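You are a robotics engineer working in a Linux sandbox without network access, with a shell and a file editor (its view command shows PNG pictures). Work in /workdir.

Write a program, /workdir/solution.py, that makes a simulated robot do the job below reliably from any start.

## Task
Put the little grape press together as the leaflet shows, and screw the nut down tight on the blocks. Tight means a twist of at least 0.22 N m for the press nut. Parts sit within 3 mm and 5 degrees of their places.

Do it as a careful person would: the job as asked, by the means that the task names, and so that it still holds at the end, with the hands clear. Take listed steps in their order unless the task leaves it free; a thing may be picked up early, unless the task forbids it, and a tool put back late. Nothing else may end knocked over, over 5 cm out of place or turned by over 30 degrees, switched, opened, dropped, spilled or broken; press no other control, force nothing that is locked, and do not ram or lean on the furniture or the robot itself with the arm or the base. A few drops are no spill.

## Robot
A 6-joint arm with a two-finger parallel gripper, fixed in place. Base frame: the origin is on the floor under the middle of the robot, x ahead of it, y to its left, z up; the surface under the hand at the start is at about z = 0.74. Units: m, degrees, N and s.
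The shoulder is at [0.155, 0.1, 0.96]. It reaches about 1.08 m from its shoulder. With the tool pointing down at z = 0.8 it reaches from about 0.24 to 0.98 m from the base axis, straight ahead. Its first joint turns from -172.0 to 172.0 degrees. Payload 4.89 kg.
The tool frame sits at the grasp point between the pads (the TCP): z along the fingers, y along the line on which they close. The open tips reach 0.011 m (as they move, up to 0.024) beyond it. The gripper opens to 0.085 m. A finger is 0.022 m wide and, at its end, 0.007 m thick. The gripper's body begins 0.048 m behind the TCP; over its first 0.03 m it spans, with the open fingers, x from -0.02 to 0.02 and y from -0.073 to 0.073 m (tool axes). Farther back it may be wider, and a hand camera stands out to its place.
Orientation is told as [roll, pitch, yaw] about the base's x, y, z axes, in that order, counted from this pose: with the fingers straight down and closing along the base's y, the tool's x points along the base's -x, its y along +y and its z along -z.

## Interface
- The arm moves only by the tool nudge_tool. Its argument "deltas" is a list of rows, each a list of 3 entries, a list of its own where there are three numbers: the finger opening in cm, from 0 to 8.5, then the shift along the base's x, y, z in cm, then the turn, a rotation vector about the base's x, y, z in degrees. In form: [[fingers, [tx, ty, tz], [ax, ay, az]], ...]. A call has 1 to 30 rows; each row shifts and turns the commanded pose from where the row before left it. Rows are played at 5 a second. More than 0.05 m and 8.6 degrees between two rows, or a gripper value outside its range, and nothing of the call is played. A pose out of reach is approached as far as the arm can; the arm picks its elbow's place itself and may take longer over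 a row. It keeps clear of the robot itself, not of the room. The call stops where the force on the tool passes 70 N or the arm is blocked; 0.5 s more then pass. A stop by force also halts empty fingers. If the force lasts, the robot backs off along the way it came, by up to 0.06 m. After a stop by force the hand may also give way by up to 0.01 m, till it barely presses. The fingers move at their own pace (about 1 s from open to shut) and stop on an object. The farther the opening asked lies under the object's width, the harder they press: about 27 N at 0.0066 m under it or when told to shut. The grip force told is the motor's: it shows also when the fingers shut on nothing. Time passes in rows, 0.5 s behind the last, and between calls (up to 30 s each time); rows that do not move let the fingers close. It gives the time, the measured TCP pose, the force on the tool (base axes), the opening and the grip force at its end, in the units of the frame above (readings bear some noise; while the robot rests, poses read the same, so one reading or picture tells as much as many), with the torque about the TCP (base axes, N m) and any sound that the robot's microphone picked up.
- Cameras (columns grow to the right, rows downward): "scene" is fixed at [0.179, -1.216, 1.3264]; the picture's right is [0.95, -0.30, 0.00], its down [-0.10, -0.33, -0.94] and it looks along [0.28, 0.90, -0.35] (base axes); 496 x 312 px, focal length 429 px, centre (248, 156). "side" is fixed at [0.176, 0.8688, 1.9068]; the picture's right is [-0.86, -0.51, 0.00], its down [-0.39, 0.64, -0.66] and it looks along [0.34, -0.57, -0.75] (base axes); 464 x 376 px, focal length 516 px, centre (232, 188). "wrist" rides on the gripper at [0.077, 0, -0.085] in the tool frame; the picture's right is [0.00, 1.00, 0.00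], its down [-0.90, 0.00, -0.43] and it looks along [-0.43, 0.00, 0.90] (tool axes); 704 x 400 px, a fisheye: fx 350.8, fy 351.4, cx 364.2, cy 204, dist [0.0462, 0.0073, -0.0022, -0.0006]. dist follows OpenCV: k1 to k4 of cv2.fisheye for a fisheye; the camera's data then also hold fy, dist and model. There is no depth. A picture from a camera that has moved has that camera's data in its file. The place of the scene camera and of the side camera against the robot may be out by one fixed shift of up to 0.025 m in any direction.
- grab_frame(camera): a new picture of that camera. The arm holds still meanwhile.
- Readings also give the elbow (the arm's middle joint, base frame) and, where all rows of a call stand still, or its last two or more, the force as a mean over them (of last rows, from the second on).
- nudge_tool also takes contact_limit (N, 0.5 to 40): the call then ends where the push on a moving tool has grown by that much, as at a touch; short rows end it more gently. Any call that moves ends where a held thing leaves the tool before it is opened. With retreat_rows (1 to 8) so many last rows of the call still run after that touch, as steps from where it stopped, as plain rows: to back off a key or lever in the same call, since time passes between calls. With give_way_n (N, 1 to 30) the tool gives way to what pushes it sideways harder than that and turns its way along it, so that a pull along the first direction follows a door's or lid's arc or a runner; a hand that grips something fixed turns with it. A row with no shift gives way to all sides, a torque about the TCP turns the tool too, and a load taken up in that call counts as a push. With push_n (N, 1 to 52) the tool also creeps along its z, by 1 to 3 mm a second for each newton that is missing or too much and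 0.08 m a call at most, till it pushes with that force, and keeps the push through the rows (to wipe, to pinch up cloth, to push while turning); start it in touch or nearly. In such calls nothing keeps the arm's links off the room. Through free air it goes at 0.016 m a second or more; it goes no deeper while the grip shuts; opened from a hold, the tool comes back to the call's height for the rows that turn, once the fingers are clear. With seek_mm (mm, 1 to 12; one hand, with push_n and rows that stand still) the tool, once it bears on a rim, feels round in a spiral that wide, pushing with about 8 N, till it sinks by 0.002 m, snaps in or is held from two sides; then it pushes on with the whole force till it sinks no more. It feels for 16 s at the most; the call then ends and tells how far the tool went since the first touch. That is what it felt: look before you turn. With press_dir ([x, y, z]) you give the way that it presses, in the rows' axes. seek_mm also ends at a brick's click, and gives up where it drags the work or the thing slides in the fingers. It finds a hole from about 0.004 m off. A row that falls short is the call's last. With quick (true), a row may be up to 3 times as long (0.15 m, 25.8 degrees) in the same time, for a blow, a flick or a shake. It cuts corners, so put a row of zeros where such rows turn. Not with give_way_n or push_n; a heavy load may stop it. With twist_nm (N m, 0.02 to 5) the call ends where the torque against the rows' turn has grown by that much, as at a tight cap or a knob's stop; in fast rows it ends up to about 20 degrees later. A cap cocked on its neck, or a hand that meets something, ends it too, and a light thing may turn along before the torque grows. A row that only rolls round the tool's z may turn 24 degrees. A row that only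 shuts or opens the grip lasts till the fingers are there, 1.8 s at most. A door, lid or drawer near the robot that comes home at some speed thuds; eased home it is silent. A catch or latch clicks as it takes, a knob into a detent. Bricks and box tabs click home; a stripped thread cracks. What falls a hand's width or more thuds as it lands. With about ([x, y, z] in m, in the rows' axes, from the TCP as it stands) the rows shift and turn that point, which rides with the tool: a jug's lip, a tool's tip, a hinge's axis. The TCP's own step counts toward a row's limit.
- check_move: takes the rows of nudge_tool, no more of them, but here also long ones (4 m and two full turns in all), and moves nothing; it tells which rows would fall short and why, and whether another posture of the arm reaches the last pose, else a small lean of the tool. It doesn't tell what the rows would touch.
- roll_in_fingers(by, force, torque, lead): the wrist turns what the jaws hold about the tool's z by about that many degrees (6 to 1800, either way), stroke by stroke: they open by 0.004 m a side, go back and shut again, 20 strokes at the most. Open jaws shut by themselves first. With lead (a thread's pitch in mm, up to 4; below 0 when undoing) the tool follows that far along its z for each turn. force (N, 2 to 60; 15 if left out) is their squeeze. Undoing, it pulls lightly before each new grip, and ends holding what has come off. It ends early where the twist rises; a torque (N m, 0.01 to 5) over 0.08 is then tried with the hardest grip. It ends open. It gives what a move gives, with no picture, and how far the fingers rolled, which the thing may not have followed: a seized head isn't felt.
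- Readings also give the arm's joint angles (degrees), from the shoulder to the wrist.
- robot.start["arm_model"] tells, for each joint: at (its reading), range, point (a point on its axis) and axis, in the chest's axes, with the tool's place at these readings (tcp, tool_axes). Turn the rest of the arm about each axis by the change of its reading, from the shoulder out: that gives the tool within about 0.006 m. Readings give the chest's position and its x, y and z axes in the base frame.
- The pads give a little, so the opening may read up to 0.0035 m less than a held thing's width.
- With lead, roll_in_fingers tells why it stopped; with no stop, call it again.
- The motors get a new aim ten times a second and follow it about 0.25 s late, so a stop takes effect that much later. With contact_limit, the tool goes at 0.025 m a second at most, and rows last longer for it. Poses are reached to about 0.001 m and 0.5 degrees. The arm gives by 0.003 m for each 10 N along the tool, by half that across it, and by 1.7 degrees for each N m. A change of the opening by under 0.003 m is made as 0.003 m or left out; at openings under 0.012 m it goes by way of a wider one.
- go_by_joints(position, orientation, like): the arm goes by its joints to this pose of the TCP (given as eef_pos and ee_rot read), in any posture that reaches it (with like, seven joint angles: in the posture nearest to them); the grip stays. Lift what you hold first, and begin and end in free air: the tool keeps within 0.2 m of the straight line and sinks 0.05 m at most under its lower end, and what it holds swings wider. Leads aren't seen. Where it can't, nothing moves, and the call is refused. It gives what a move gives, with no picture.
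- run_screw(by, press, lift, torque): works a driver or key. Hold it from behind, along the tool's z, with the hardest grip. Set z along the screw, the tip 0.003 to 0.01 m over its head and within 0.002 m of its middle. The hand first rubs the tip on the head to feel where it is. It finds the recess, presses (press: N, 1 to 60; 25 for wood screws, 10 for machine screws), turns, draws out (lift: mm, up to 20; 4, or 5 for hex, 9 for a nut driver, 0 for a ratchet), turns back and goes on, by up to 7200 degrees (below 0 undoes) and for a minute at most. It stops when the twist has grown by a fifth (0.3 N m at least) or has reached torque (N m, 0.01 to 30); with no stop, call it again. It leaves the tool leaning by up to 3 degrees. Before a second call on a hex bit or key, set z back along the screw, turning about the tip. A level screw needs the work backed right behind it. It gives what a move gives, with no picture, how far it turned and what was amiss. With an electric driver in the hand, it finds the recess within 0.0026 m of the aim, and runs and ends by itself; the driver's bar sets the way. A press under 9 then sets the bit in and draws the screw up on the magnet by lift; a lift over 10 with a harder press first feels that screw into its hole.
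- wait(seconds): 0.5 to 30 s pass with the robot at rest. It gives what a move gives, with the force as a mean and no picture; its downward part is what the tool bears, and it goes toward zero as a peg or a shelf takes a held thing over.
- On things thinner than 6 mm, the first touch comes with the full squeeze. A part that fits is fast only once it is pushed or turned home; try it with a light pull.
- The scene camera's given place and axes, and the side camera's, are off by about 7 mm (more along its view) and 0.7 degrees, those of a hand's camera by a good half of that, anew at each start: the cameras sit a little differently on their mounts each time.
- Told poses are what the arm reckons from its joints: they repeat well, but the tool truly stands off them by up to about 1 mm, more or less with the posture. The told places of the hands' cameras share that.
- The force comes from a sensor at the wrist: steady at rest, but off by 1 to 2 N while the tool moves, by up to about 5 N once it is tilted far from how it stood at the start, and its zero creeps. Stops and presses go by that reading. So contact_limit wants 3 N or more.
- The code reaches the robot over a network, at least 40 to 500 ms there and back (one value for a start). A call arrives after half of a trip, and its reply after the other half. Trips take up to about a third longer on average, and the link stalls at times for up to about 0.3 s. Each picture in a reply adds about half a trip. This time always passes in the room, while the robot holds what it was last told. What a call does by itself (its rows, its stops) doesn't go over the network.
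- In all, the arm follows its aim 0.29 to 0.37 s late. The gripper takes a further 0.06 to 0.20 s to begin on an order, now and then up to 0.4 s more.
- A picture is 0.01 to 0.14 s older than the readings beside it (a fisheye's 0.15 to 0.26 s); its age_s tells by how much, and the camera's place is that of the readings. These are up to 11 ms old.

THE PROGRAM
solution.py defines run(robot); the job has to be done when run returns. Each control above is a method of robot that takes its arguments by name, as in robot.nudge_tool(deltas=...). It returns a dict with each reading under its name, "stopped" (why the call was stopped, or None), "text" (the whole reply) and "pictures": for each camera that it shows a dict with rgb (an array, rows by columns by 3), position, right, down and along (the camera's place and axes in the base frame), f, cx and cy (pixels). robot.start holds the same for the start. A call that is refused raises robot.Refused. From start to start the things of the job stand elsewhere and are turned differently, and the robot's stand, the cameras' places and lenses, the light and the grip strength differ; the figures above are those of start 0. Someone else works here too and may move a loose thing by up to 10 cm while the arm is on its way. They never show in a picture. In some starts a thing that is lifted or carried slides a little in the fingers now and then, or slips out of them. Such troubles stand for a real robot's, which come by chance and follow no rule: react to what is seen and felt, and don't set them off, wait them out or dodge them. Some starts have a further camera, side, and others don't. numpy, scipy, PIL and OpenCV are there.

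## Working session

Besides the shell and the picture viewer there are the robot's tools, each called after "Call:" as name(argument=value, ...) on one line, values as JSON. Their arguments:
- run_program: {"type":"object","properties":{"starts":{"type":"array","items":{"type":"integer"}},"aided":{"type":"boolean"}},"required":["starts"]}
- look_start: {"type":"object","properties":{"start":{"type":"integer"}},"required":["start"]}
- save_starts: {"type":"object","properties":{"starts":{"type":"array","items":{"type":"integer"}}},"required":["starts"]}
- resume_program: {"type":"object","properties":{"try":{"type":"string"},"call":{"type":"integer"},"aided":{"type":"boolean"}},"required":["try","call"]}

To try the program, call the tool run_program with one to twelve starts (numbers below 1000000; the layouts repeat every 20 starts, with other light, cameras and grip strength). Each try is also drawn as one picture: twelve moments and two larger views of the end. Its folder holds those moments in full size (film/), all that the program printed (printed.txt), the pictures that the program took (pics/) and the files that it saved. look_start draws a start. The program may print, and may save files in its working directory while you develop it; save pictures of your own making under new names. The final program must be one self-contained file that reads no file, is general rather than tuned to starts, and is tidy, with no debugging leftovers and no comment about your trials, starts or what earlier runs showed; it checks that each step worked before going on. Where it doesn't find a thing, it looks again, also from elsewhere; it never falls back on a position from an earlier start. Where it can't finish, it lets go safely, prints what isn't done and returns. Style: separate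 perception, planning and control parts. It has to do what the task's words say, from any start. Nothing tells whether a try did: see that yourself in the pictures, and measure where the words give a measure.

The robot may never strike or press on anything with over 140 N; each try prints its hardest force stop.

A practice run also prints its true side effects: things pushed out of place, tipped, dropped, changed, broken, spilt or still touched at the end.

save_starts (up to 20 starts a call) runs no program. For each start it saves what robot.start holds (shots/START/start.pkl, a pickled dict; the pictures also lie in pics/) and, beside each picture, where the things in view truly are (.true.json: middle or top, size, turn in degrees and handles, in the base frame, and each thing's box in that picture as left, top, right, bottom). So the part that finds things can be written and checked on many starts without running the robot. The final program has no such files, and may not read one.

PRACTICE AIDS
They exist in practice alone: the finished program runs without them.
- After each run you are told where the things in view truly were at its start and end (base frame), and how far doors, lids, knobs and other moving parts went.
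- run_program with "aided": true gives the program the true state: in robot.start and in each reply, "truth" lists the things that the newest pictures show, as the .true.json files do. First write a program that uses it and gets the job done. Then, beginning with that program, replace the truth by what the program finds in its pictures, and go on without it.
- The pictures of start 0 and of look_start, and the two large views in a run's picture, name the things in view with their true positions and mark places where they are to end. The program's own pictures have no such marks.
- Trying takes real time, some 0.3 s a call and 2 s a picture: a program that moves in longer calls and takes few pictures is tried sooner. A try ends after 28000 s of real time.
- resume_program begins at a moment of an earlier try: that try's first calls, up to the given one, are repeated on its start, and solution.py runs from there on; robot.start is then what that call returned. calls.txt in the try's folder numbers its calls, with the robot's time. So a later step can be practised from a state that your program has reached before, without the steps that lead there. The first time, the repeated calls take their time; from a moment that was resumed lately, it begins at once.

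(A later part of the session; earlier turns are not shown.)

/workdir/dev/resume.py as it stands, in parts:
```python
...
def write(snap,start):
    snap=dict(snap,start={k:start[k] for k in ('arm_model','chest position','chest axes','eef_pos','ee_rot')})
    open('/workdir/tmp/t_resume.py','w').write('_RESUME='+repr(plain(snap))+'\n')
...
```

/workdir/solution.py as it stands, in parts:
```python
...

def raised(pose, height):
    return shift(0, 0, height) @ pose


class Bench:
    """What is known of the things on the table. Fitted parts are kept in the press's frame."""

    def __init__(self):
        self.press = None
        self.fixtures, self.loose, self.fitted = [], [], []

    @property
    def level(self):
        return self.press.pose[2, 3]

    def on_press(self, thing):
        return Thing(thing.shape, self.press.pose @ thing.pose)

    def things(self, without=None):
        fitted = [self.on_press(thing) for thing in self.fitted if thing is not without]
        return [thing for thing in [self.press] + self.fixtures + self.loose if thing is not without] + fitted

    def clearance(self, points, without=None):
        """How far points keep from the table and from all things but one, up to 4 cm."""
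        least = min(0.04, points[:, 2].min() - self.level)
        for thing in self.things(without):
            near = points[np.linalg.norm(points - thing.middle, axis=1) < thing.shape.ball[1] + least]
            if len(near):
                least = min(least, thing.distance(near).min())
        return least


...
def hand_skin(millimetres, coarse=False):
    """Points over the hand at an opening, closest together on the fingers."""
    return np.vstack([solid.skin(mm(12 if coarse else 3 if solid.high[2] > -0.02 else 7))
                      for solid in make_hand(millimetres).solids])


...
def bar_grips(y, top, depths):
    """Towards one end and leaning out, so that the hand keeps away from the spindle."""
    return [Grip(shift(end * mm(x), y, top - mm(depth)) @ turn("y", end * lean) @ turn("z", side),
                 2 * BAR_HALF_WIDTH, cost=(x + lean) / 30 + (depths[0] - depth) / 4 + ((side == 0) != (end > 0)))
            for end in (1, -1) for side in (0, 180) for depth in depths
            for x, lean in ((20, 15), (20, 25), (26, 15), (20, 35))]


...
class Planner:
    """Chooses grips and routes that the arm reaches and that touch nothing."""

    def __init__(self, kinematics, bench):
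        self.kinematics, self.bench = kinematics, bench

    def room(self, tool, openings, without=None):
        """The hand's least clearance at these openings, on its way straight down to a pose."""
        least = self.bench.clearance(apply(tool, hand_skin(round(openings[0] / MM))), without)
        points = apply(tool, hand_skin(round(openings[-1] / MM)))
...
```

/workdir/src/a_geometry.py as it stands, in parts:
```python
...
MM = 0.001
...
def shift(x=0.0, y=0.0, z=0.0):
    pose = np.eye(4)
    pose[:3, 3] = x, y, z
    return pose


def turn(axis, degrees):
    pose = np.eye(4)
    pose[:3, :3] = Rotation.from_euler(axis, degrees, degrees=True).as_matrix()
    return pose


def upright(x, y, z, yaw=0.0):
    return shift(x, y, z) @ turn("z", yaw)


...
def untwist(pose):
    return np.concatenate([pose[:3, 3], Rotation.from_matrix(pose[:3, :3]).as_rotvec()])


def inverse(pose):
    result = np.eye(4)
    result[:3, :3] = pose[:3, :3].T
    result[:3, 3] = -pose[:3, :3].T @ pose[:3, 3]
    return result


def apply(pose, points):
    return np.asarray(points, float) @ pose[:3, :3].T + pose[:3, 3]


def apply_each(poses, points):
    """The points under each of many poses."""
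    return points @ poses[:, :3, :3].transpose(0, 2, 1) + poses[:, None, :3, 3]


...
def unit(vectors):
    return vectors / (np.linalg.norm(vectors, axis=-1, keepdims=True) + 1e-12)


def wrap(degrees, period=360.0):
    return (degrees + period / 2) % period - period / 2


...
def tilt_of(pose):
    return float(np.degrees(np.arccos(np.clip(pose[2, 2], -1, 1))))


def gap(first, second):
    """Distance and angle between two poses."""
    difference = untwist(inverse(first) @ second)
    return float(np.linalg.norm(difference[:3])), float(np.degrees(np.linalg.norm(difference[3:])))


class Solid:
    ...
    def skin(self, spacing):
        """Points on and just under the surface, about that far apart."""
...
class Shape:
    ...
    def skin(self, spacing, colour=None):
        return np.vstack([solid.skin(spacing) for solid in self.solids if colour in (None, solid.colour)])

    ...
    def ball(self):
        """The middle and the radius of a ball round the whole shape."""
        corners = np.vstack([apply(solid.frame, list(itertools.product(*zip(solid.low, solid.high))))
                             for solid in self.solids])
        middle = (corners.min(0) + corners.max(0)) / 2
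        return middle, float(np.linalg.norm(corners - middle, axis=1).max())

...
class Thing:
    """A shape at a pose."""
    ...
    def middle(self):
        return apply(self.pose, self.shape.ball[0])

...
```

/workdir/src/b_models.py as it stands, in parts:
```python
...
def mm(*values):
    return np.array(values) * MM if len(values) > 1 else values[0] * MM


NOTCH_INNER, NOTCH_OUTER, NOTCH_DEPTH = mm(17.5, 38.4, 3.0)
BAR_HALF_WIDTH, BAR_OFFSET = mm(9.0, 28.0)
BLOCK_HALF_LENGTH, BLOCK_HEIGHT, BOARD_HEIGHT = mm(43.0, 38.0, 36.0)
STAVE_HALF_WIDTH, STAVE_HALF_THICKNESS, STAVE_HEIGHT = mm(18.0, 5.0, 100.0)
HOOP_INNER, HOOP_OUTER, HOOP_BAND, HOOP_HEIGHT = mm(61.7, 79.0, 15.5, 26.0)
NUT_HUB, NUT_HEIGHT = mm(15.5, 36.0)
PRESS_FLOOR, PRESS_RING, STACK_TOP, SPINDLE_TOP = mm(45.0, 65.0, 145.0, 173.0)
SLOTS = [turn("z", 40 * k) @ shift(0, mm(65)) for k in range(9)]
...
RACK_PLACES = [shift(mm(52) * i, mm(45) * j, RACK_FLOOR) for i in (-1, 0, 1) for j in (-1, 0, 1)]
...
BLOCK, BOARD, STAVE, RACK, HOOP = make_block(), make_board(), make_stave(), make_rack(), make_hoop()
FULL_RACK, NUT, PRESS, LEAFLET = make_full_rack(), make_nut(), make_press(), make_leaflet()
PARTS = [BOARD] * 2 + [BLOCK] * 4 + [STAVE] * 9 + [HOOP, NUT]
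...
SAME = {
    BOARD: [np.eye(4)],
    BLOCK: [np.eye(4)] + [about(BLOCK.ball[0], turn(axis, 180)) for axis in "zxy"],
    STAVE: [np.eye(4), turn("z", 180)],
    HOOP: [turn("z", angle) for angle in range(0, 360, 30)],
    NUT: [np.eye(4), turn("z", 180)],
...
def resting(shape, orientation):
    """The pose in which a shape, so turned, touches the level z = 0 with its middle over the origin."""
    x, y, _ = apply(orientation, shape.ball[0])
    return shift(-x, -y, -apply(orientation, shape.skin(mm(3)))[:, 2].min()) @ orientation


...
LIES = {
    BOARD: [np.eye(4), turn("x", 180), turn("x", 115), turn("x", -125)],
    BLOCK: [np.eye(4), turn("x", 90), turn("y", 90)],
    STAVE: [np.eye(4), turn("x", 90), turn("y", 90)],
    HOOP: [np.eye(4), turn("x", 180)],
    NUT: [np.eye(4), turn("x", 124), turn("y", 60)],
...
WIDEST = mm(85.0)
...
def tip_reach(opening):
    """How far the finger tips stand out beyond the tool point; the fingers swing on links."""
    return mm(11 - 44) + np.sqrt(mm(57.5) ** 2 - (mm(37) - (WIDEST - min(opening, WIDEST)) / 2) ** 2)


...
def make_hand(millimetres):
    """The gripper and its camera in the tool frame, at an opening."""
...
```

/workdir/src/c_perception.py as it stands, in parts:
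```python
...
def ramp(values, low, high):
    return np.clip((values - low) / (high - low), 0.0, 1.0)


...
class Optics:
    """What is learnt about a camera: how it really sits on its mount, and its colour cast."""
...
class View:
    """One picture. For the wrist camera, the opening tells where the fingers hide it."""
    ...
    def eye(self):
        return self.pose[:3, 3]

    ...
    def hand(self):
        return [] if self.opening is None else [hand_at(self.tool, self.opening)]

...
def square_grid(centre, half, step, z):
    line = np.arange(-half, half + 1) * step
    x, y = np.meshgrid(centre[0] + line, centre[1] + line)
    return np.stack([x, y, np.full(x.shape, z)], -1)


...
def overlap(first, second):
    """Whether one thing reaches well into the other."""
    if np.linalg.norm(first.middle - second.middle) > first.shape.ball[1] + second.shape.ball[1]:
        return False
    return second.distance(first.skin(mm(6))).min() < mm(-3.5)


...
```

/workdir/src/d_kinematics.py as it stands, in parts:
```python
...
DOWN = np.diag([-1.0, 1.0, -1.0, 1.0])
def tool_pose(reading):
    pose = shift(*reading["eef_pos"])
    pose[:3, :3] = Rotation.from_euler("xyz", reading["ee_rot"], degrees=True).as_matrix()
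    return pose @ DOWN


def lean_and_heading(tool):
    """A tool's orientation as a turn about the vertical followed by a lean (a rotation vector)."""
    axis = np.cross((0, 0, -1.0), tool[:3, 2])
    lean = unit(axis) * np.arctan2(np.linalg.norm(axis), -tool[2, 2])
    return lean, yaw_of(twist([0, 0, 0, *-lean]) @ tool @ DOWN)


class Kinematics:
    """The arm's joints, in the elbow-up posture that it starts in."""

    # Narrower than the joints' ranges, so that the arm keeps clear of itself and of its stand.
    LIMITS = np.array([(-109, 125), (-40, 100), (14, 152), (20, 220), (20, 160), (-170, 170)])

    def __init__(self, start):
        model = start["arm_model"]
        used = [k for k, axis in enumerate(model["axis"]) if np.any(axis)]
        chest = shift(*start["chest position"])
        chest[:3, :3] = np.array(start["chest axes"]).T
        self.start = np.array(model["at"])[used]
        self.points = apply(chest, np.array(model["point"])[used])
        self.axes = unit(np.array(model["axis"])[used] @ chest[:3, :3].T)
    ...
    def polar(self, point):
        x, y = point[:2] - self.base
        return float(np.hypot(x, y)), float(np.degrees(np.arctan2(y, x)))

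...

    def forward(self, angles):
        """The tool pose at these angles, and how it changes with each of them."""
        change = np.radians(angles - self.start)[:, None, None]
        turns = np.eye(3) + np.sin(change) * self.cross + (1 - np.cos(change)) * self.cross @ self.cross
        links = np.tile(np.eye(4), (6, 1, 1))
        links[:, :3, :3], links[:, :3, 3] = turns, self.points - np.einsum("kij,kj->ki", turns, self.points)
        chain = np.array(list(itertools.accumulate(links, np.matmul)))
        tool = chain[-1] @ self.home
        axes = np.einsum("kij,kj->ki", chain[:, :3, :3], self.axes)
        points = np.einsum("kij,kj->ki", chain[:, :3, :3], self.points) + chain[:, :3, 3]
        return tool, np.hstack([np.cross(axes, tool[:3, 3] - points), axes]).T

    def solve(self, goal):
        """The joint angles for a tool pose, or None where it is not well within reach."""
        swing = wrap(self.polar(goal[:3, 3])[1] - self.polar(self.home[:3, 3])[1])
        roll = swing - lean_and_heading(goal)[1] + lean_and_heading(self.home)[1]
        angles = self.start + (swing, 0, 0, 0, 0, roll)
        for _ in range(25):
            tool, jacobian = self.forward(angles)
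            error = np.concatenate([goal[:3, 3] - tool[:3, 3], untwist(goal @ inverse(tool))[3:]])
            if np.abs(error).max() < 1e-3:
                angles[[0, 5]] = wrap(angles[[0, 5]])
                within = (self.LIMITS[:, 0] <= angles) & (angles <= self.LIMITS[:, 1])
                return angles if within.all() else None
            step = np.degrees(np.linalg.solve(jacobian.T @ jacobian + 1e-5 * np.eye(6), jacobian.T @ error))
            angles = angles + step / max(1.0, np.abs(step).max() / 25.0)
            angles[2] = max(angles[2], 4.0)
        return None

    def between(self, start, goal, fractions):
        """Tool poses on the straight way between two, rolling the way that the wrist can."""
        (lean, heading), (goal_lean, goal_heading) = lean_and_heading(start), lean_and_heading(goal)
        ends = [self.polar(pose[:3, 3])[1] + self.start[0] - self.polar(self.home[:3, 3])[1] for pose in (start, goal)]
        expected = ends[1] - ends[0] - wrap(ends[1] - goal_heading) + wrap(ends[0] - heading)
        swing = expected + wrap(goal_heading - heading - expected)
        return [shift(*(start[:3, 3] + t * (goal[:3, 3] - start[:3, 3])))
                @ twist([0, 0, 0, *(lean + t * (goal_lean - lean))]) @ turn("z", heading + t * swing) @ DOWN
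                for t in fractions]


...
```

```bash
cd /workdir && mkdir -p old && cp -r src old/src_v1 && python3 - <<'E'
p='src/d_kinematics.py'; s=open(p).read()
old=s[s.index('    def forward(self, angles):'):s.index('    def between(self')]
new='''    def forward(self, angles):
        """The tool pose at these angles, with each joint's axis and middle."""
        change = np.radians(angles - self.start)[:, None, None]
        turns = np.eye(3) + np.sin(change) * self.cross + (1 - np.cos(change)) * self.cross @ self.cross
        links = np.tile(np.eye(4), (6, 1, 1))
        links[:, :3, :3], links[:, :3, 3] = turns, self.points - np.einsum("kij,kj->ki", turns, self.points)
        chain = np.array(list(itertools.accumulate(links, np.matmul)))
        axes, points = (np.einsum("kij,kj->ki", chain[:, :3, :3], vectors) for vectors in (self.axes, self.points))
        return chain[-1] @ self.home, axes, points + chain[:, :3, 3]

    def solve(self, goal, leeway=0.0):
        """The joint angles for a tool pose, or None where they are beyond their limits by more than the leeway."""
        swing = wrap(self.polar(goal[:3, 3])[1] - self.polar(self.home[:3, 3])[1])
        roll = swing - lean_and_heading(goal)[1] + lean_and_heading(self.home)[1]
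        angles = self.start + (swing, 0, 0, 0, 0, roll)
        for _ in range(25):
            tool, axes, points = self.forward(angles)
            error = np.concatenate([goal[:3, 3] - tool[:3, 3], untwist(goal @ inverse(tool))[3:]])
            if np.abs(error).max() < 1e-3:
                angles[[0, 5]] = wrap(angles[[0, 5]])
                within = (self.LIMITS[:, 0] - leeway <= angles) & (angles <= self.LIMITS[:, 1] + leeway)
                return angles if within.all() else None
            slopes = np.hstack([np.cross(axes, tool[:3, 3] - points), axes])
            step = np.degrees(np.linalg.solve(slopes @ slopes.T + 1e-5 * np.eye(6), slopes @ error))
            angles = angles + step / max(1.0, np.abs(step).max() / 25.0)
            angles[2] = max(angles[2], 4.0)
        return None

    def links(self, angles):
        """Points along the middle of the forearm and the wrist."""
        elbow, first, second = self.forward(angles)[2][2:5]
        return np.vstack([np.linspace(elbow, first, 9), np.linspace(first, second, 4)])

'''
s=s.replace(old,new)
s=s.replace('''    LIMITS = np.array([(-109, 125), (-40, 100), (14, 152), (20, 220), (20, 160), (-170, 170)])
''','''    LIMITS = np.array([(-109, 125), (-40, 100), (14, 152), (20, 220), (20, 160), (-168, 168)])
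    LINK_RADIUS = mm(70)
''')
s=s.replace('''def lean_and_heading(tool):''','''def raised(pose, height):
    return shift(0, 0, height) @ pose


def lean_of(tool):
    return 180.0 - tilt_of(tool)


def lean_and_heading(tool):''')
open(p,'w').write(s)
E
cat > src/e_planning.py <<'E'


# ---- What is to be done, and what stands where ------------------------------------------

class Place:
    """Where a part is to be put, in the frame of its base: the press, the rack, or None for the table.

    The part is lined up aside (along its y), led in over the height of the entry, and sits within the play.
    """

    def __init__(self, shape, pose, entry=0.0, aside=0.0, play=mm(1.8), base=PRESS):
        self.shape, self.pose, self.base = shape, pose, base
        self.entry, self.aside, self.play = entry, aside, play


# The leaflet's steps. The staves are set in an order that leaves room for the hand.
STEPS = [
    [Place(BOARD, upright(0, 0, PRESS_FLOOR, yaw), mm(20), mm(6)) for yaw in (0, 180)],
    [Place(BLOCK, upright(x, 0, mm(75), 90), 2 * NOTCH_DEPTH) for x in (-BAR_OFFSET, BAR_OFFSET)],
    [Place(BLOCK, upright(0, y, mm(107)), 2 * NOTCH_DEPTH) for y in (-BAR_OFFSET, BAR_OFFSET)],
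    *([Place(STAVE, raised(SLOTS[k], PRESS_FLOOR), mm(20), mm(22))] for k in (3, 6, 1, 8, 2, 7, 4, 5, 0)),
    [Place(HOOP, shift(0, 0, STACK_TOP - HOOP_BAND), HOOP_BAND, play=mm(2.2))],
    [Place(NUT, upright(0, 0, SPINDLE_TOP - mm(21), yaw), mm(21), play=mm(9)) for yaw in range(0, 180, 45)],
]

TABLE_GUESS = 0.74


class Bench:
    """What is known of the things on the table."""

    def __init__(self):
        self.press = self.rack = self.leaflet = None
        self.loose, self.fitted = [], []
        self.ground = np.zeros((0, 1, 2), np.float32)

    @property
    def level(self):
        return self.press.pose[2, 3] if self.press else TABLE_GUESS

    def things(self, *without):
        return [thing for thing in [self.press, self.rack, self.leaflet] + self.loose + self.fitted
                if thing is not None and thing not in without]

    def missing(self):
        """The shapes of the parts whose whereabouts are not known."""
        known = collections.Counter(part.shape for part in self.loose + self.fitted)
        return list((collections.Counter(PARTS) - known).elements())

    def base_of(self, place):
        return {PRESS: self.press, RACK: self.rack}.get(place.base)

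    def goal(self, place):
        return Thing(place.shape, self.base_of(place).pose @ place.pose if place.base else place.pose)

    def riders(self, base):
        """The parts that go where the press or the rack goes."""
        if base is self.press:
            return self.fitted
        return [part for part in self.loose if part.shape is STAVE and base.distance([part.pose[:3, 3]])[0] < mm(3)]

    def relocate(self, base, pose):
        change = pose @ inverse(base.pose)
        for thing in self.riders(base) + [base]:
            thing.pose = change @ thing.pose

    def open_places(self, step):
        return [place for place in step if not any(
            part.shape is place.shape and np.linalg.norm((part.middle - self.goal(place).middle)[:2]) < mm(10)
            for part in self.fitted)]

    def next_places(self):
        return next(filter(None, map(self.open_places, STEPS)), [])

    def sits(self, part, place):
        """Whether a part is in a place, within what the job allows."""
        goal = self.goal(place)
        if part.shape in (HOOP, NUT):
            angle = tilt_of(part.pose)
        else:
            angle = min(gap(part.pose @ same, goal.pose)[1] for same in SAME[part.shape])
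        offset = part.middle - goal.middle
        return np.hypot(*offset[:2]) < max(mm(2.6), place.play / 3) and abs(offset[2]) < place.play and angle < 4.0

    def adopt(self, part):
        """Count a part as fitted if it is in a place of the press that is still open, and as loose if not."""
        self.forget(part)
        places = [place for step in STEPS for place in self.open_places(step) if place.shape is part.shape]
        (self.fitted if any(self.sits(part, place) for place in places) else self.loose).append(part)

    def forget(self, part):
        self.loose, self.fitted = ([other for other in parts if other is not part] for parts in (self.loose, self.fitted))

    def mark_ground(self):
        """Widen the outline of what is surely table by the things that stand on it now."""
        feet = np.vstack([thing.skin(mm(12)) for thing in self.things()])
        feet = feet[feet[:, 2] < self.level + mm(40), None, :2]
        self.ground = cv2.convexHull(np.vstack([self.ground, feet]).astype(np.float32))

    def inland(self, point):
        """How far a point lies within that outline."""
        return cv2.pointPolygonTest(self.ground, (float(point[0]), float(point[1])), True)

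    def clearance(self, points, without=None, most=0.04):
        """How far points keep from the table and from all things but one."""
        least = min(most, points[:, 2].min() - self.level + mm(1.5))
        for thing in self.things(without):
            near = points[np.linalg.norm(points - thing.middle, axis=1) < thing.shape.ball[1] + least]
            if len(near):
                least = min(least, thing.distance(near).min())
        return least


class Terrain:
    """How high the things stand above the table, on a grid round the robot."""

    STEP, HALF, MARGIN = mm(5), 280, mm(16)

    def __init__(self, bench, without=None):
        self.level, self.tops = bench.level, np.zeros((2 * self.HALF, 2 * self.HALF), np.float32)
        for thing in bench.things(without):
            points = thing.skin(mm(4))
            np.maximum.at(self.tops, self.index(points), points[:, 2] - self.level)
        self.widened = cv2.dilate(self.tops, cv2.getStructuringElement(cv2.MORPH_ELLIPSE, (7, 7)))

    def index(self, points):
        cells = np.clip((points[..., :2] / self.STEP + self.HALF).astype(np.int32), 0, 2 * self.HALF - 1)
        return cells[..., 0], cells[..., 1]

    def lift(self, points, floor):
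        """How far each set of points has to rise to clear the things, and a floor above the table."""
        return (self.level + np.maximum(self.widened[self.index(points)] + self.MARGIN, floor) - points[..., 2]).max(-1)

    def free_radius(self, points):
        return ndimage.distance_transform_edt(self.tops == 0)[self.index(points)] * self.STEP


# ---- Grips ------------------------------------------------------------------------------

@functools.lru_cache(maxsize=None)
def _hand_skin(millimetres, coarse):
    return np.vstack([solid.skin(mm(12 if coarse else 3 if solid.high[2] > -0.02 else 7))
                      for solid in make_hand(millimetres).solids])


def hand_skin(opening, coarse=False):
    """Points over the hand at an opening, closest together on the fingers."""
    return _hand_skin(round(opening / MM), coarse)


class Grip:
    """A way to hold a part: where the finger tips are in its frame (z up the fingers), and how wide it is there."""

    def __init__(self, tips, width, cost=0.0, spare=mm(24), slack=mm(6)):
        self.tips, self.width, self.cost = tips, width, cost
        self.approach, self.release = min(width + spare, WIDEST), width + slack
        self.tool = self.askew(0)

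    @functools.lru_cache(maxsize=None)
    def askew(self, degrees):
        """The tool's pose when it is rolled off the part's faces, so that the part tips as the fingers close."""
        return self.tips @ turn("x", degrees) @ DOWN @ shift(0, 0, -tip_reach(self.width))

    @functools.lru_cache(maxsize=None)
    def suits(self, shape):
        return shape.distance(apply(self.tool, hand_skin(self.width + mm(3)))).min() > mm(0.4)


def bar_grips(y, top, depths):
    """Towards one end and leaning out, so that the hand keeps away from the spindle."""
    return [Grip(shift(end * mm(x), y, top - mm(depth)) @ turn("y", end * lean) @ turn("z", side),
                 2 * BAR_HALF_WIDTH, cost=(x + lean) / 30 + (depths[0] - depth) / 4 + ((side == 0) != (end > 0)))
            for end in (1, -1) for side in (0, 180) for depth in depths
            for x, lean in ((20, 15), (20, 25), (26, 15), (20, 35))]


def grips_round(pinches, width, depths, cost=0.0):
    """Grips from all round the y axis of each pinch frame, with the tips so many mm beyond that axis."""
    return [Grip(pinch @ turn("y", lean) @ shift(0, 0, -mm(depth)) @ turn("z", side), width,
                 cost + 3 + (depths[0] - depth) / 4, spare=mm(18))
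            for pinch in pinches for lean in range(0, 360, 15) for depth in depths for side in (0, 180)]


# The grips for a part that stands as it was laid out.
GRIPS = {
    BOARD: bar_grips(BAR_OFFSET, BOARD_HEIGHT, (15, 12)),
    BLOCK: bar_grips(0.0, BLOCK_HEIGHT, (22,)),
    STAVE: [Grip(shift(end * mm(x), 0, STAVE_HEIGHT - mm(depth)) @ turn("z", side), 2 * STAVE_HALF_THICKNESS,
                 cost=x / 5 + (20 - depth) / 4, spare=mm(14), slack=mm(4))
            for side in (0, 180) for end in (1, -1) for x, depth in ((1, 20), (6, 20), (11, 20), (14, 16), (17, 16))],
    HOOP: [Grip(turn("z", angle) @ shift(0, (HOOP_INNER + HOOP_OUTER) / 2, HOOP_BAND + mm(1.5)) @ turn("z", side),
                HOOP_OUTER - HOOP_INNER) for angle in range(0, 360, 30) for side in (0, 180)],
    NUT: [Grip(shift(0, 0, mm(13)) @ turn("z", side), 2 * NUT_HUB) for side in (0, 180)],
}

# More grips, for a part that has fallen or stands in an awkward spot.
MORE_GRIPS = {
    BOARD: grips_round([shift(mm(x), BAR_OFFSET, mm(27)) for x in (-28, 0, 28)], 2 * BAR_HALF_WIDTH, (4, 0))
    + grips_round([shift(0, mm(31), mm(5.7))], mm(46.8), (2, -5), cost=1),
    BLOCK: grips_round([shift(mm(x), 0, mm(19)) for x in (-30, 0, 30)], 2 * BAR_HALF_WIDTH, (3, -5))
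    + grips_round([shift(mm(x), 0, mm(19)) @ turn("x", 90) for x in (-14, 0, 14)], BLOCK_HEIGHT, (4, -1)),
    STAVE: grips_round([shift(0, 0, mm(z)) for z in (20, 55, 88)], 2 * STAVE_HALF_THICKNESS, (6, -3))
    + grips_round([upright(0, 0, mm(z), 90) for z in (20, 55, 85)], 2 * STAVE_HALF_WIDTH, (2, -3, -6)),
    HOOP: grips_round([shift(0, (HOOP_INNER + HOOP_OUTER) / 2, mm(21))], HOOP_OUTER - HOOP_INNER, (3,)),
    NUT: grips_round([upright(0, 0, mm(21), yaw) for yaw in (-25, 0, 25)], 2 * NUT_HUB, (7, 2)),
}


# ---- Choosing grips, places and routes --------------------------------------------------

HOVER = mm(70)       # above a grip, where the hand stops to look
MOST_LEAN = 62.0
LOW, HIGH, ALOFT = mm(45, 190, 300)  # floors for travel: over known things, strayed things, and anything

Transfer = collections.namedtuple("Transfer", "part same grip askew place")


class Planner:
    """Chooses grips and routes that the arm reaches and that touch nothing."""

    def __init__(self, kinematics, bench):
        self.kinematics, self.bench = kinematics, bench

    def posture(self, tool, leeway=0.0):
        """The joint angles for a pose; None if the arm does not reach it, or its links would touch something."""
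        angles, radius = self.kinematics.solve(tool, leeway), self.kinematics.LINK_RADIUS
        clear = angles is not None and self.bench.clearance(self.kinematics.links(angles), most=radius) >= radius
        return angles if clear else None

    def effort(self, tool, height, leeway=0.0):
        """A cost for working at a pose and a height above it; inf where the arm cannot."""
        low, high = (self.posture(raised(tool, rise), leeway) for rise in (0.0, height))
        if low is None or high is None:
            return np.inf
        return float(3 * ramp(-high[2], -35, -14) + 3 * ramp(abs(low[5]), 145, 170) + abs(low[5]) / 180)

    def room(self, tool, opening, least):
        """The hand's clearance on its way straight down to a pose; it is not sought further below the least."""
        points, room = apply(tool, hand_skin(opening)), mm(10)
        for height in mm(0, 12, 30, 55, 85):
            if room > least:
                room = self.bench.clearance(points + (0, 0, height), most=room)
        return room

    def pick_cost(self, part, tool, grip):
        effort = self.effort(tool, HOVER)
        room = self.room(tool, grip.approach, mm(2)) if effort < np.inf else 0.0
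        if room > mm(2):
            room = self.bench.clearance(apply(tool, hand_skin(grip.width)), part, room)
        return effort + 4 * ramp(-room, mm(-7), mm(-2)) if room > mm(2) else np.inf

    def place_cost(self, tool, grip, least=mm(0.3), leeway=0.0):
        effort = self.effort(tool, mm(110), leeway)
        room = self.room(tool, grip.release, least) if effort < np.inf else least
        room = self.bench.clearance(apply(tool, hand_skin(grip.width)), most=room) if room > least else least
        return effort + 4 * ramp(-room, mm(-4), mm(-0.3)) if room > least else np.inf

    def covered(self, thing, others, heights):
        """Whether one of the others is in a thing's way at these heights above where it is."""
        return any(overlap(Thing(thing.shape, raised(thing.pose, height)), other) for height in heights for other in others)

    def transfer(self, part, places, grips, askew=(0,)):
        """The cheapest way to take a part to one of the places with one grip, or None."""
        if self.covered(part, self.bench.things(part), mm(10, 25, 50)):
            return None
        others = [thing for thing in self.bench.loose if thing is not part]
        goals = [(place, goal.pose) for place in places for goal in [self.bench.goal(place)]
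                 if not self.covered(goal, others, mm(0, 20, 45))]
        starts, options = [part.pose @ same for same in SAME[part.shape]], []
        swings = [[gap(start, goal)[1] / 180 for _, goal in goals] for start in starts]
        for grip in grips:
            ends = [(k, lean) for k, (_, goal) in enumerate(goals) if (lean := lean_of(goal @ grip.tool)) < MOST_LEAN]
            for (n, start), degrees in itertools.product(enumerate(starts), askew if ends else ()):
                if (lean := lean_of(start @ grip.askew(degrees))) < MOST_LEAN:
                    cost = grip.cost + abs(degrees) / 4 + (lean / 45) ** 2
                    options += [(cost + (end / 45) ** 2 + swings[n][k], n, grip, degrees, k) for k, end in ends]

        picking = functools.cache(lambda n, grip, degrees: self.pick_cost(part, starts[n] @ grip.askew(degrees), grip))
        placing = functools.cache(lambda grip, k: self.place_cost(goals[k][1] @ grip.tool, grip))
        least, best, patience = np.inf, None, 400
        for cost, n, grip, degrees, k in sorted(options, key=lambda option: option[0]):
            patience -= best is not None
            if cost >= least or not patience:
                break
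            if grip.suits(part.shape) and (cost := cost + picking(n, grip, degrees)) < least:
                if (cost := cost + placing(grip, k)) < least:
                    least, best = cost, Transfer(part, SAME[part.shape][n], grip, degrees, goals[k][0])
        return best

    def parking(self, shape, lie, part=None):
        """Places where a part can be set down and gripped anew: the rack for a stave, else roomy spots of the table."""
        if shape is STAVE:
            return [Place(STAVE, place, mm(18), play=mm(4), base=RACK) for place in RACK_PLACES]
        spots = square_grid(self.bench.press.middle, 30, 0.02, self.bench.level).reshape(-1, 3)
        spots = spots[[self.bench.inland(spot) > 0.03 for spot in spots]]
        merit = np.minimum(Terrain(self.bench, part).free_radius(spots), 0.16)
        merit -= 0.5 * np.maximum(np.abs(np.linalg.norm(spots[:, :2] - self.kinematics.base, axis=1) - 0.6) - 0.1, 0)
        places = []
        for _ in range(3):
            spot = spots[merit.argmax()]
            merit[np.linalg.norm(spots - spot, axis=1) < 0.08] = -1
            places += [Place(shape, upright(*spot, yaw) @ resting(shape, lie), play=mm(6), base=None)
                       for yaw in range(0, 360, 30)]
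        return places

    def next_transfer(self, places):
        """Take a part straight to one of the places; failing that, to where it can be gripped better."""
        shape = places[0].shape
        parts = sorted((part for part in self.bench.loose if part.shape is shape),
                       key=lambda part: np.linalg.norm(part.middle - self.bench.press.middle))
        fallen = [part for part in parts if min(tilt_of(part.pose @ same) for same in SAME[shape]) > 8]
        standing = [part for part in parts if part not in fallen]
        grips, askew = GRIPS[shape] + MORE_GRIPS[shape], (0, -14, 14, -26, 26)
        attempts = itertools.chain(
            (self.transfer(part, places, GRIPS[shape]) for part in standing + fallen),
            (self.transfer(part, places, GRIPS[shape], askew) for part in standing + fallen),
            (self.transfer(part, self.parking(shape, lie, part), grips, askew)
             for part in fallen + standing for lie in STANDS[shape]))
        return next(filter(None, attempts), None)

    def set_down(self, held, grip):
        """A parking place for the part that is in the hand, or None."""
        for lie in STANDS[held.shape] + LIES[held.shape]:
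            goals = [(place, self.bench.goal(place)) for place in self.parking(held.shape, lie)]
            costs = [(self.place_cost(tool, grip), place) for place, goal in goals for tool in [goal.pose @ inverse(held.pose)]
                     if lean_of(tool) < MOST_LEAN + 10 and not self.covered(goal, self.bench.loose, mm(0, 20))]
            cost, place = min(costs, key=lambda option: option[0], default=(np.inf, None))
            if cost < np.inf:
                return place
        return None

    @staticmethod
    def swept(opening, held):
        return np.vstack([hand_skin(opening, True)] + ([held.skin(mm(8))] if held else []))

    def headroom(self, tool, opening, held):
        """How far the hand has to rise, with what it holds, to be free to go sideways."""
        return max(0.0, Terrain(self.bench).lift(apply(tool, self.swept(opening, held)), LOW))

    def route(self, start, goal, opening, held, floor):
        """Poses from above the start to above the goal that pass over or round everything; None if there are none.

        A part is carried low, over the table and past other things, so that a fall does the least harm.
        """
        terrain, way = Terrain(self.bench), (goal - start)[:2, 3]
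        corners = self.kinematics.between(start, goal, np.linspace(0, 1, 9))
        swing = sum(gap(*pair)[1] for pair in itertools.pairwise(corners))
        fractions = np.linspace(0, 1, 16 + int(np.linalg.norm(way) / 0.012 + swing / 8))
        straight = np.array(self.kinematics.between(start, goal, fractions))
        if held:
            straight[1:-1, 2, 3] = min(start[2, 3], goal[2, 3])
        cloud, options = apply_each(straight, self.swept(opening, held)).astype(np.float32), []
        ahead = unit(np.array([*way, 0.0]) + 1e-9)
        for along, across in itertools.product((0, -0.08, 0.08), (0, -0.05, 0.05, -0.1, 0.1, -0.17, 0.17)):
            bulge = np.outer(4 * fractions * (1 - fractions), along * ahead + across * np.cross((0, 0, 1), ahead))
            poses = straight.copy()
            poses[:, :3, 3] += bulge
            heights = poses[:, 2, 3] + np.maximum(terrain.lift(cloud + bulge[:, None].astype(np.float32), floor), 0)
            steps = np.linalg.norm(np.diff(poses[:, :2, 3], axis=0, prepend=poses[:1, :2, 3]), axis=1)
            gone = np.cumsum(steps) + mm(2) * swing * fractions
            heights = (heights - 1.2 * np.abs(gone[:, None] - gone)).max(1)
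            poses[:, 2, 3] = np.minimum(np.maximum.accumulate(heights), np.maximum.accumulate(heights[::-1])[::-1])
            risk = np.ones(len(poses))
            if held:
                middles = apply_each(poses, held.middle[None])[:, 0]
                risk += 8 * (middles[:, 2] - self.bench.level) + 2 * (terrain.widened[terrain.index(middles)] > 0)
                risk += 5 * ramp(-np.array([self.bench.inland(middle) for middle in middles]), -0.04, 0.02)
            options.append((steps @ risk + 2 * poses[:, 2, 3].max(), list(poses)))
        for _, poses in sorted(options, key=lambda option: option[0]):
            if all(self.posture(pose, 5.0) is not None for pose in poses[::3] + poses[-1:]):
                return poses
        return None
E
cat > src/f_arm.py <<'E'


# ======================================================================================
# Control
# ======================================================================================

class Trouble(Exception):
    """A step did not work; the spot tells where to look for what has become of things."""

    def __init__(self, message, spot=None):
        super().__init__(message)
        self.spot = spot


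class Arm:
    """Moves the tool. It keeps track of the pose that was last commanded, and of what is held, in the tool's frame."""

    def __init__(self, robot, planner):
        self.robot, self.reading = robot, robot.start
        self.planner, self.kinematics = planner, planner.kinematics
        self.optics = Optics()
        self.aim, self.asked_opening = self.tool, WIDEST
        self.held = self.grip = None

    @property
    def tool(self):
        return tool_pose(self.reading)

    @property
    def opening(self):
        return self.reading["gripper_width"]

    @property
    def carried(self):
        return Thing(self.held.shape, self.tool @ self.held.pose)

    def _take(self, reading):
        self.reading = reading
        left = "left the tool" in (reading["stopped"] or "")
        if self.held and (left or self.opening < self.grip.width - mm(5)):
            part, self.held = self.carried, None
            raise Trouble(f"the {part.shape.name} slipped out of the fingers", part.middle)

    def _nudge(self, poses, **options):
        rows = [[100 * float(self.asked_opening), (100 * (pose - before)[:3, 3]).tolist(),
                 np.degrees(untwist(pose @ inverse(before))[3:]).tolist()]
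                for before, pose in itertools.pairwise([self.aim] + poses)]
        reading = self.robot.nudge_tool(deltas=rows, **options)
        tool = tool_pose(reading)
        distance, angle = gap(poses[-1], tool)
        arrived = not reading["stopped"] and distance < mm(3) and angle < 2.0
        self.aim = blend(poses[-1], tool, 0.25) if arrived and "push_n" not in options else tool
        self._take(reading)
        return arrived

    def _follow(self, poses, **options):
        """Play the poses as rows, and come to rest; tells whether the tool came to the last one."""
        poses = poses + poses[-1:]
        return all(self._nudge(poses[first:first + 30], **options) for first in range(0, len(poses), 30))

    @staticmethod
    def _rows(chain, pace):
        """Rows along a chain of poses that begin and end softly, at most a pace or 8 degrees apart."""
        steps = [max(distance / pace, angle / 8.0, 1e-6) for distance, angle in map(gap, chain, chain[1:])]
        marks = np.cumsum([0.0] + steps)
        even = np.linspace(0, 1, 1 + int(np.ceil(1.4 * marks[-1])))[1:]
        eased = np.interp((even - 0.35 * np.sin(2 * np.pi * even) / (2 * np.pi)) * marks[-1], marks, range(len(chain)))
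        return [blend(chain[k], chain[k + 1], along - k) for along in eased for k in [min(int(along), len(steps) - 1)]]

    def _line(self, start, goal, pace):
        return self._rows(self.kinematics.between(start, goal, np.linspace(0, 1, 9)), pace)

    def feel(self, goal, pace=mm(5), **options):
        """Go straight towards a pose under one of the robot's guards; tells whether the tool got there."""
        return self._follow(self._line(self.aim, goal, pace), **options)

    def seek(self):
        """Feel round for the way in, pressing down lightly."""
        self._follow([self.aim] * 2, push_n=10, seek_mm=3, press_dir=[0, 0, -1])

    def _pass(self, poses):
        if not self._follow(poses):
            raise Trouble("the arm did not get where it was sent", self.tool[:3, 3])

    def move(self, goal, pace=mm(12)):
        self._pass(self._line(self.aim, goal, pace))

    def travel(self, goal, opening=0.0, floor=LOW):
        """Go to a pose over or round everything, changing to an opening on the way (0 keeps the grip)."""
        way = self.planner.route(self.aim, goal, max(self.opening, opening), self.held, floor)
        if way is None:
            raise Trouble("there is no clear way for the arm")
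        self.asked_opening, pace = opening, mm(30 if self.held else 45)
        self._pass(self._line(self.aim, way[0], pace) + self._rows(way, pace) + self._line(way[-1], goal, mm(25)))

    def rise(self, least=0.0):
        """Go straight up till the hand is clear of things, however wide it opens next."""
        height = max(least, *(self.planner.headroom(self.aim, opening, self.held) for opening in (self.opening, mm(50))))
        self.feel(raised(self.aim, height), mm(14))

    def set_fingers(self, opening):
        self.asked_opening = opening
        self._nudge([self.aim])

    def look(self):
        reply = self.robot.grab_frame(camera="wrist")
        if "gripper_width" in reply:
            self._take(reply)
        return View(reply["pictures"]["wrist"], self.optics, self.opening)
E
python3 - <<'E'
import pickle
st,calls=pickle.load(open('/workdir/runs/012_start3/rec.pkl','rb'))
for n,(name,kw,r) in enumerate(calls):
    if name=='grab_frame': print(n,r['text'][:300]); print(r.keys()); break
E
```

```text
1 taken
dict_keys(['stopped', 'text', 'taken', 'truth', 'pictures'])
```

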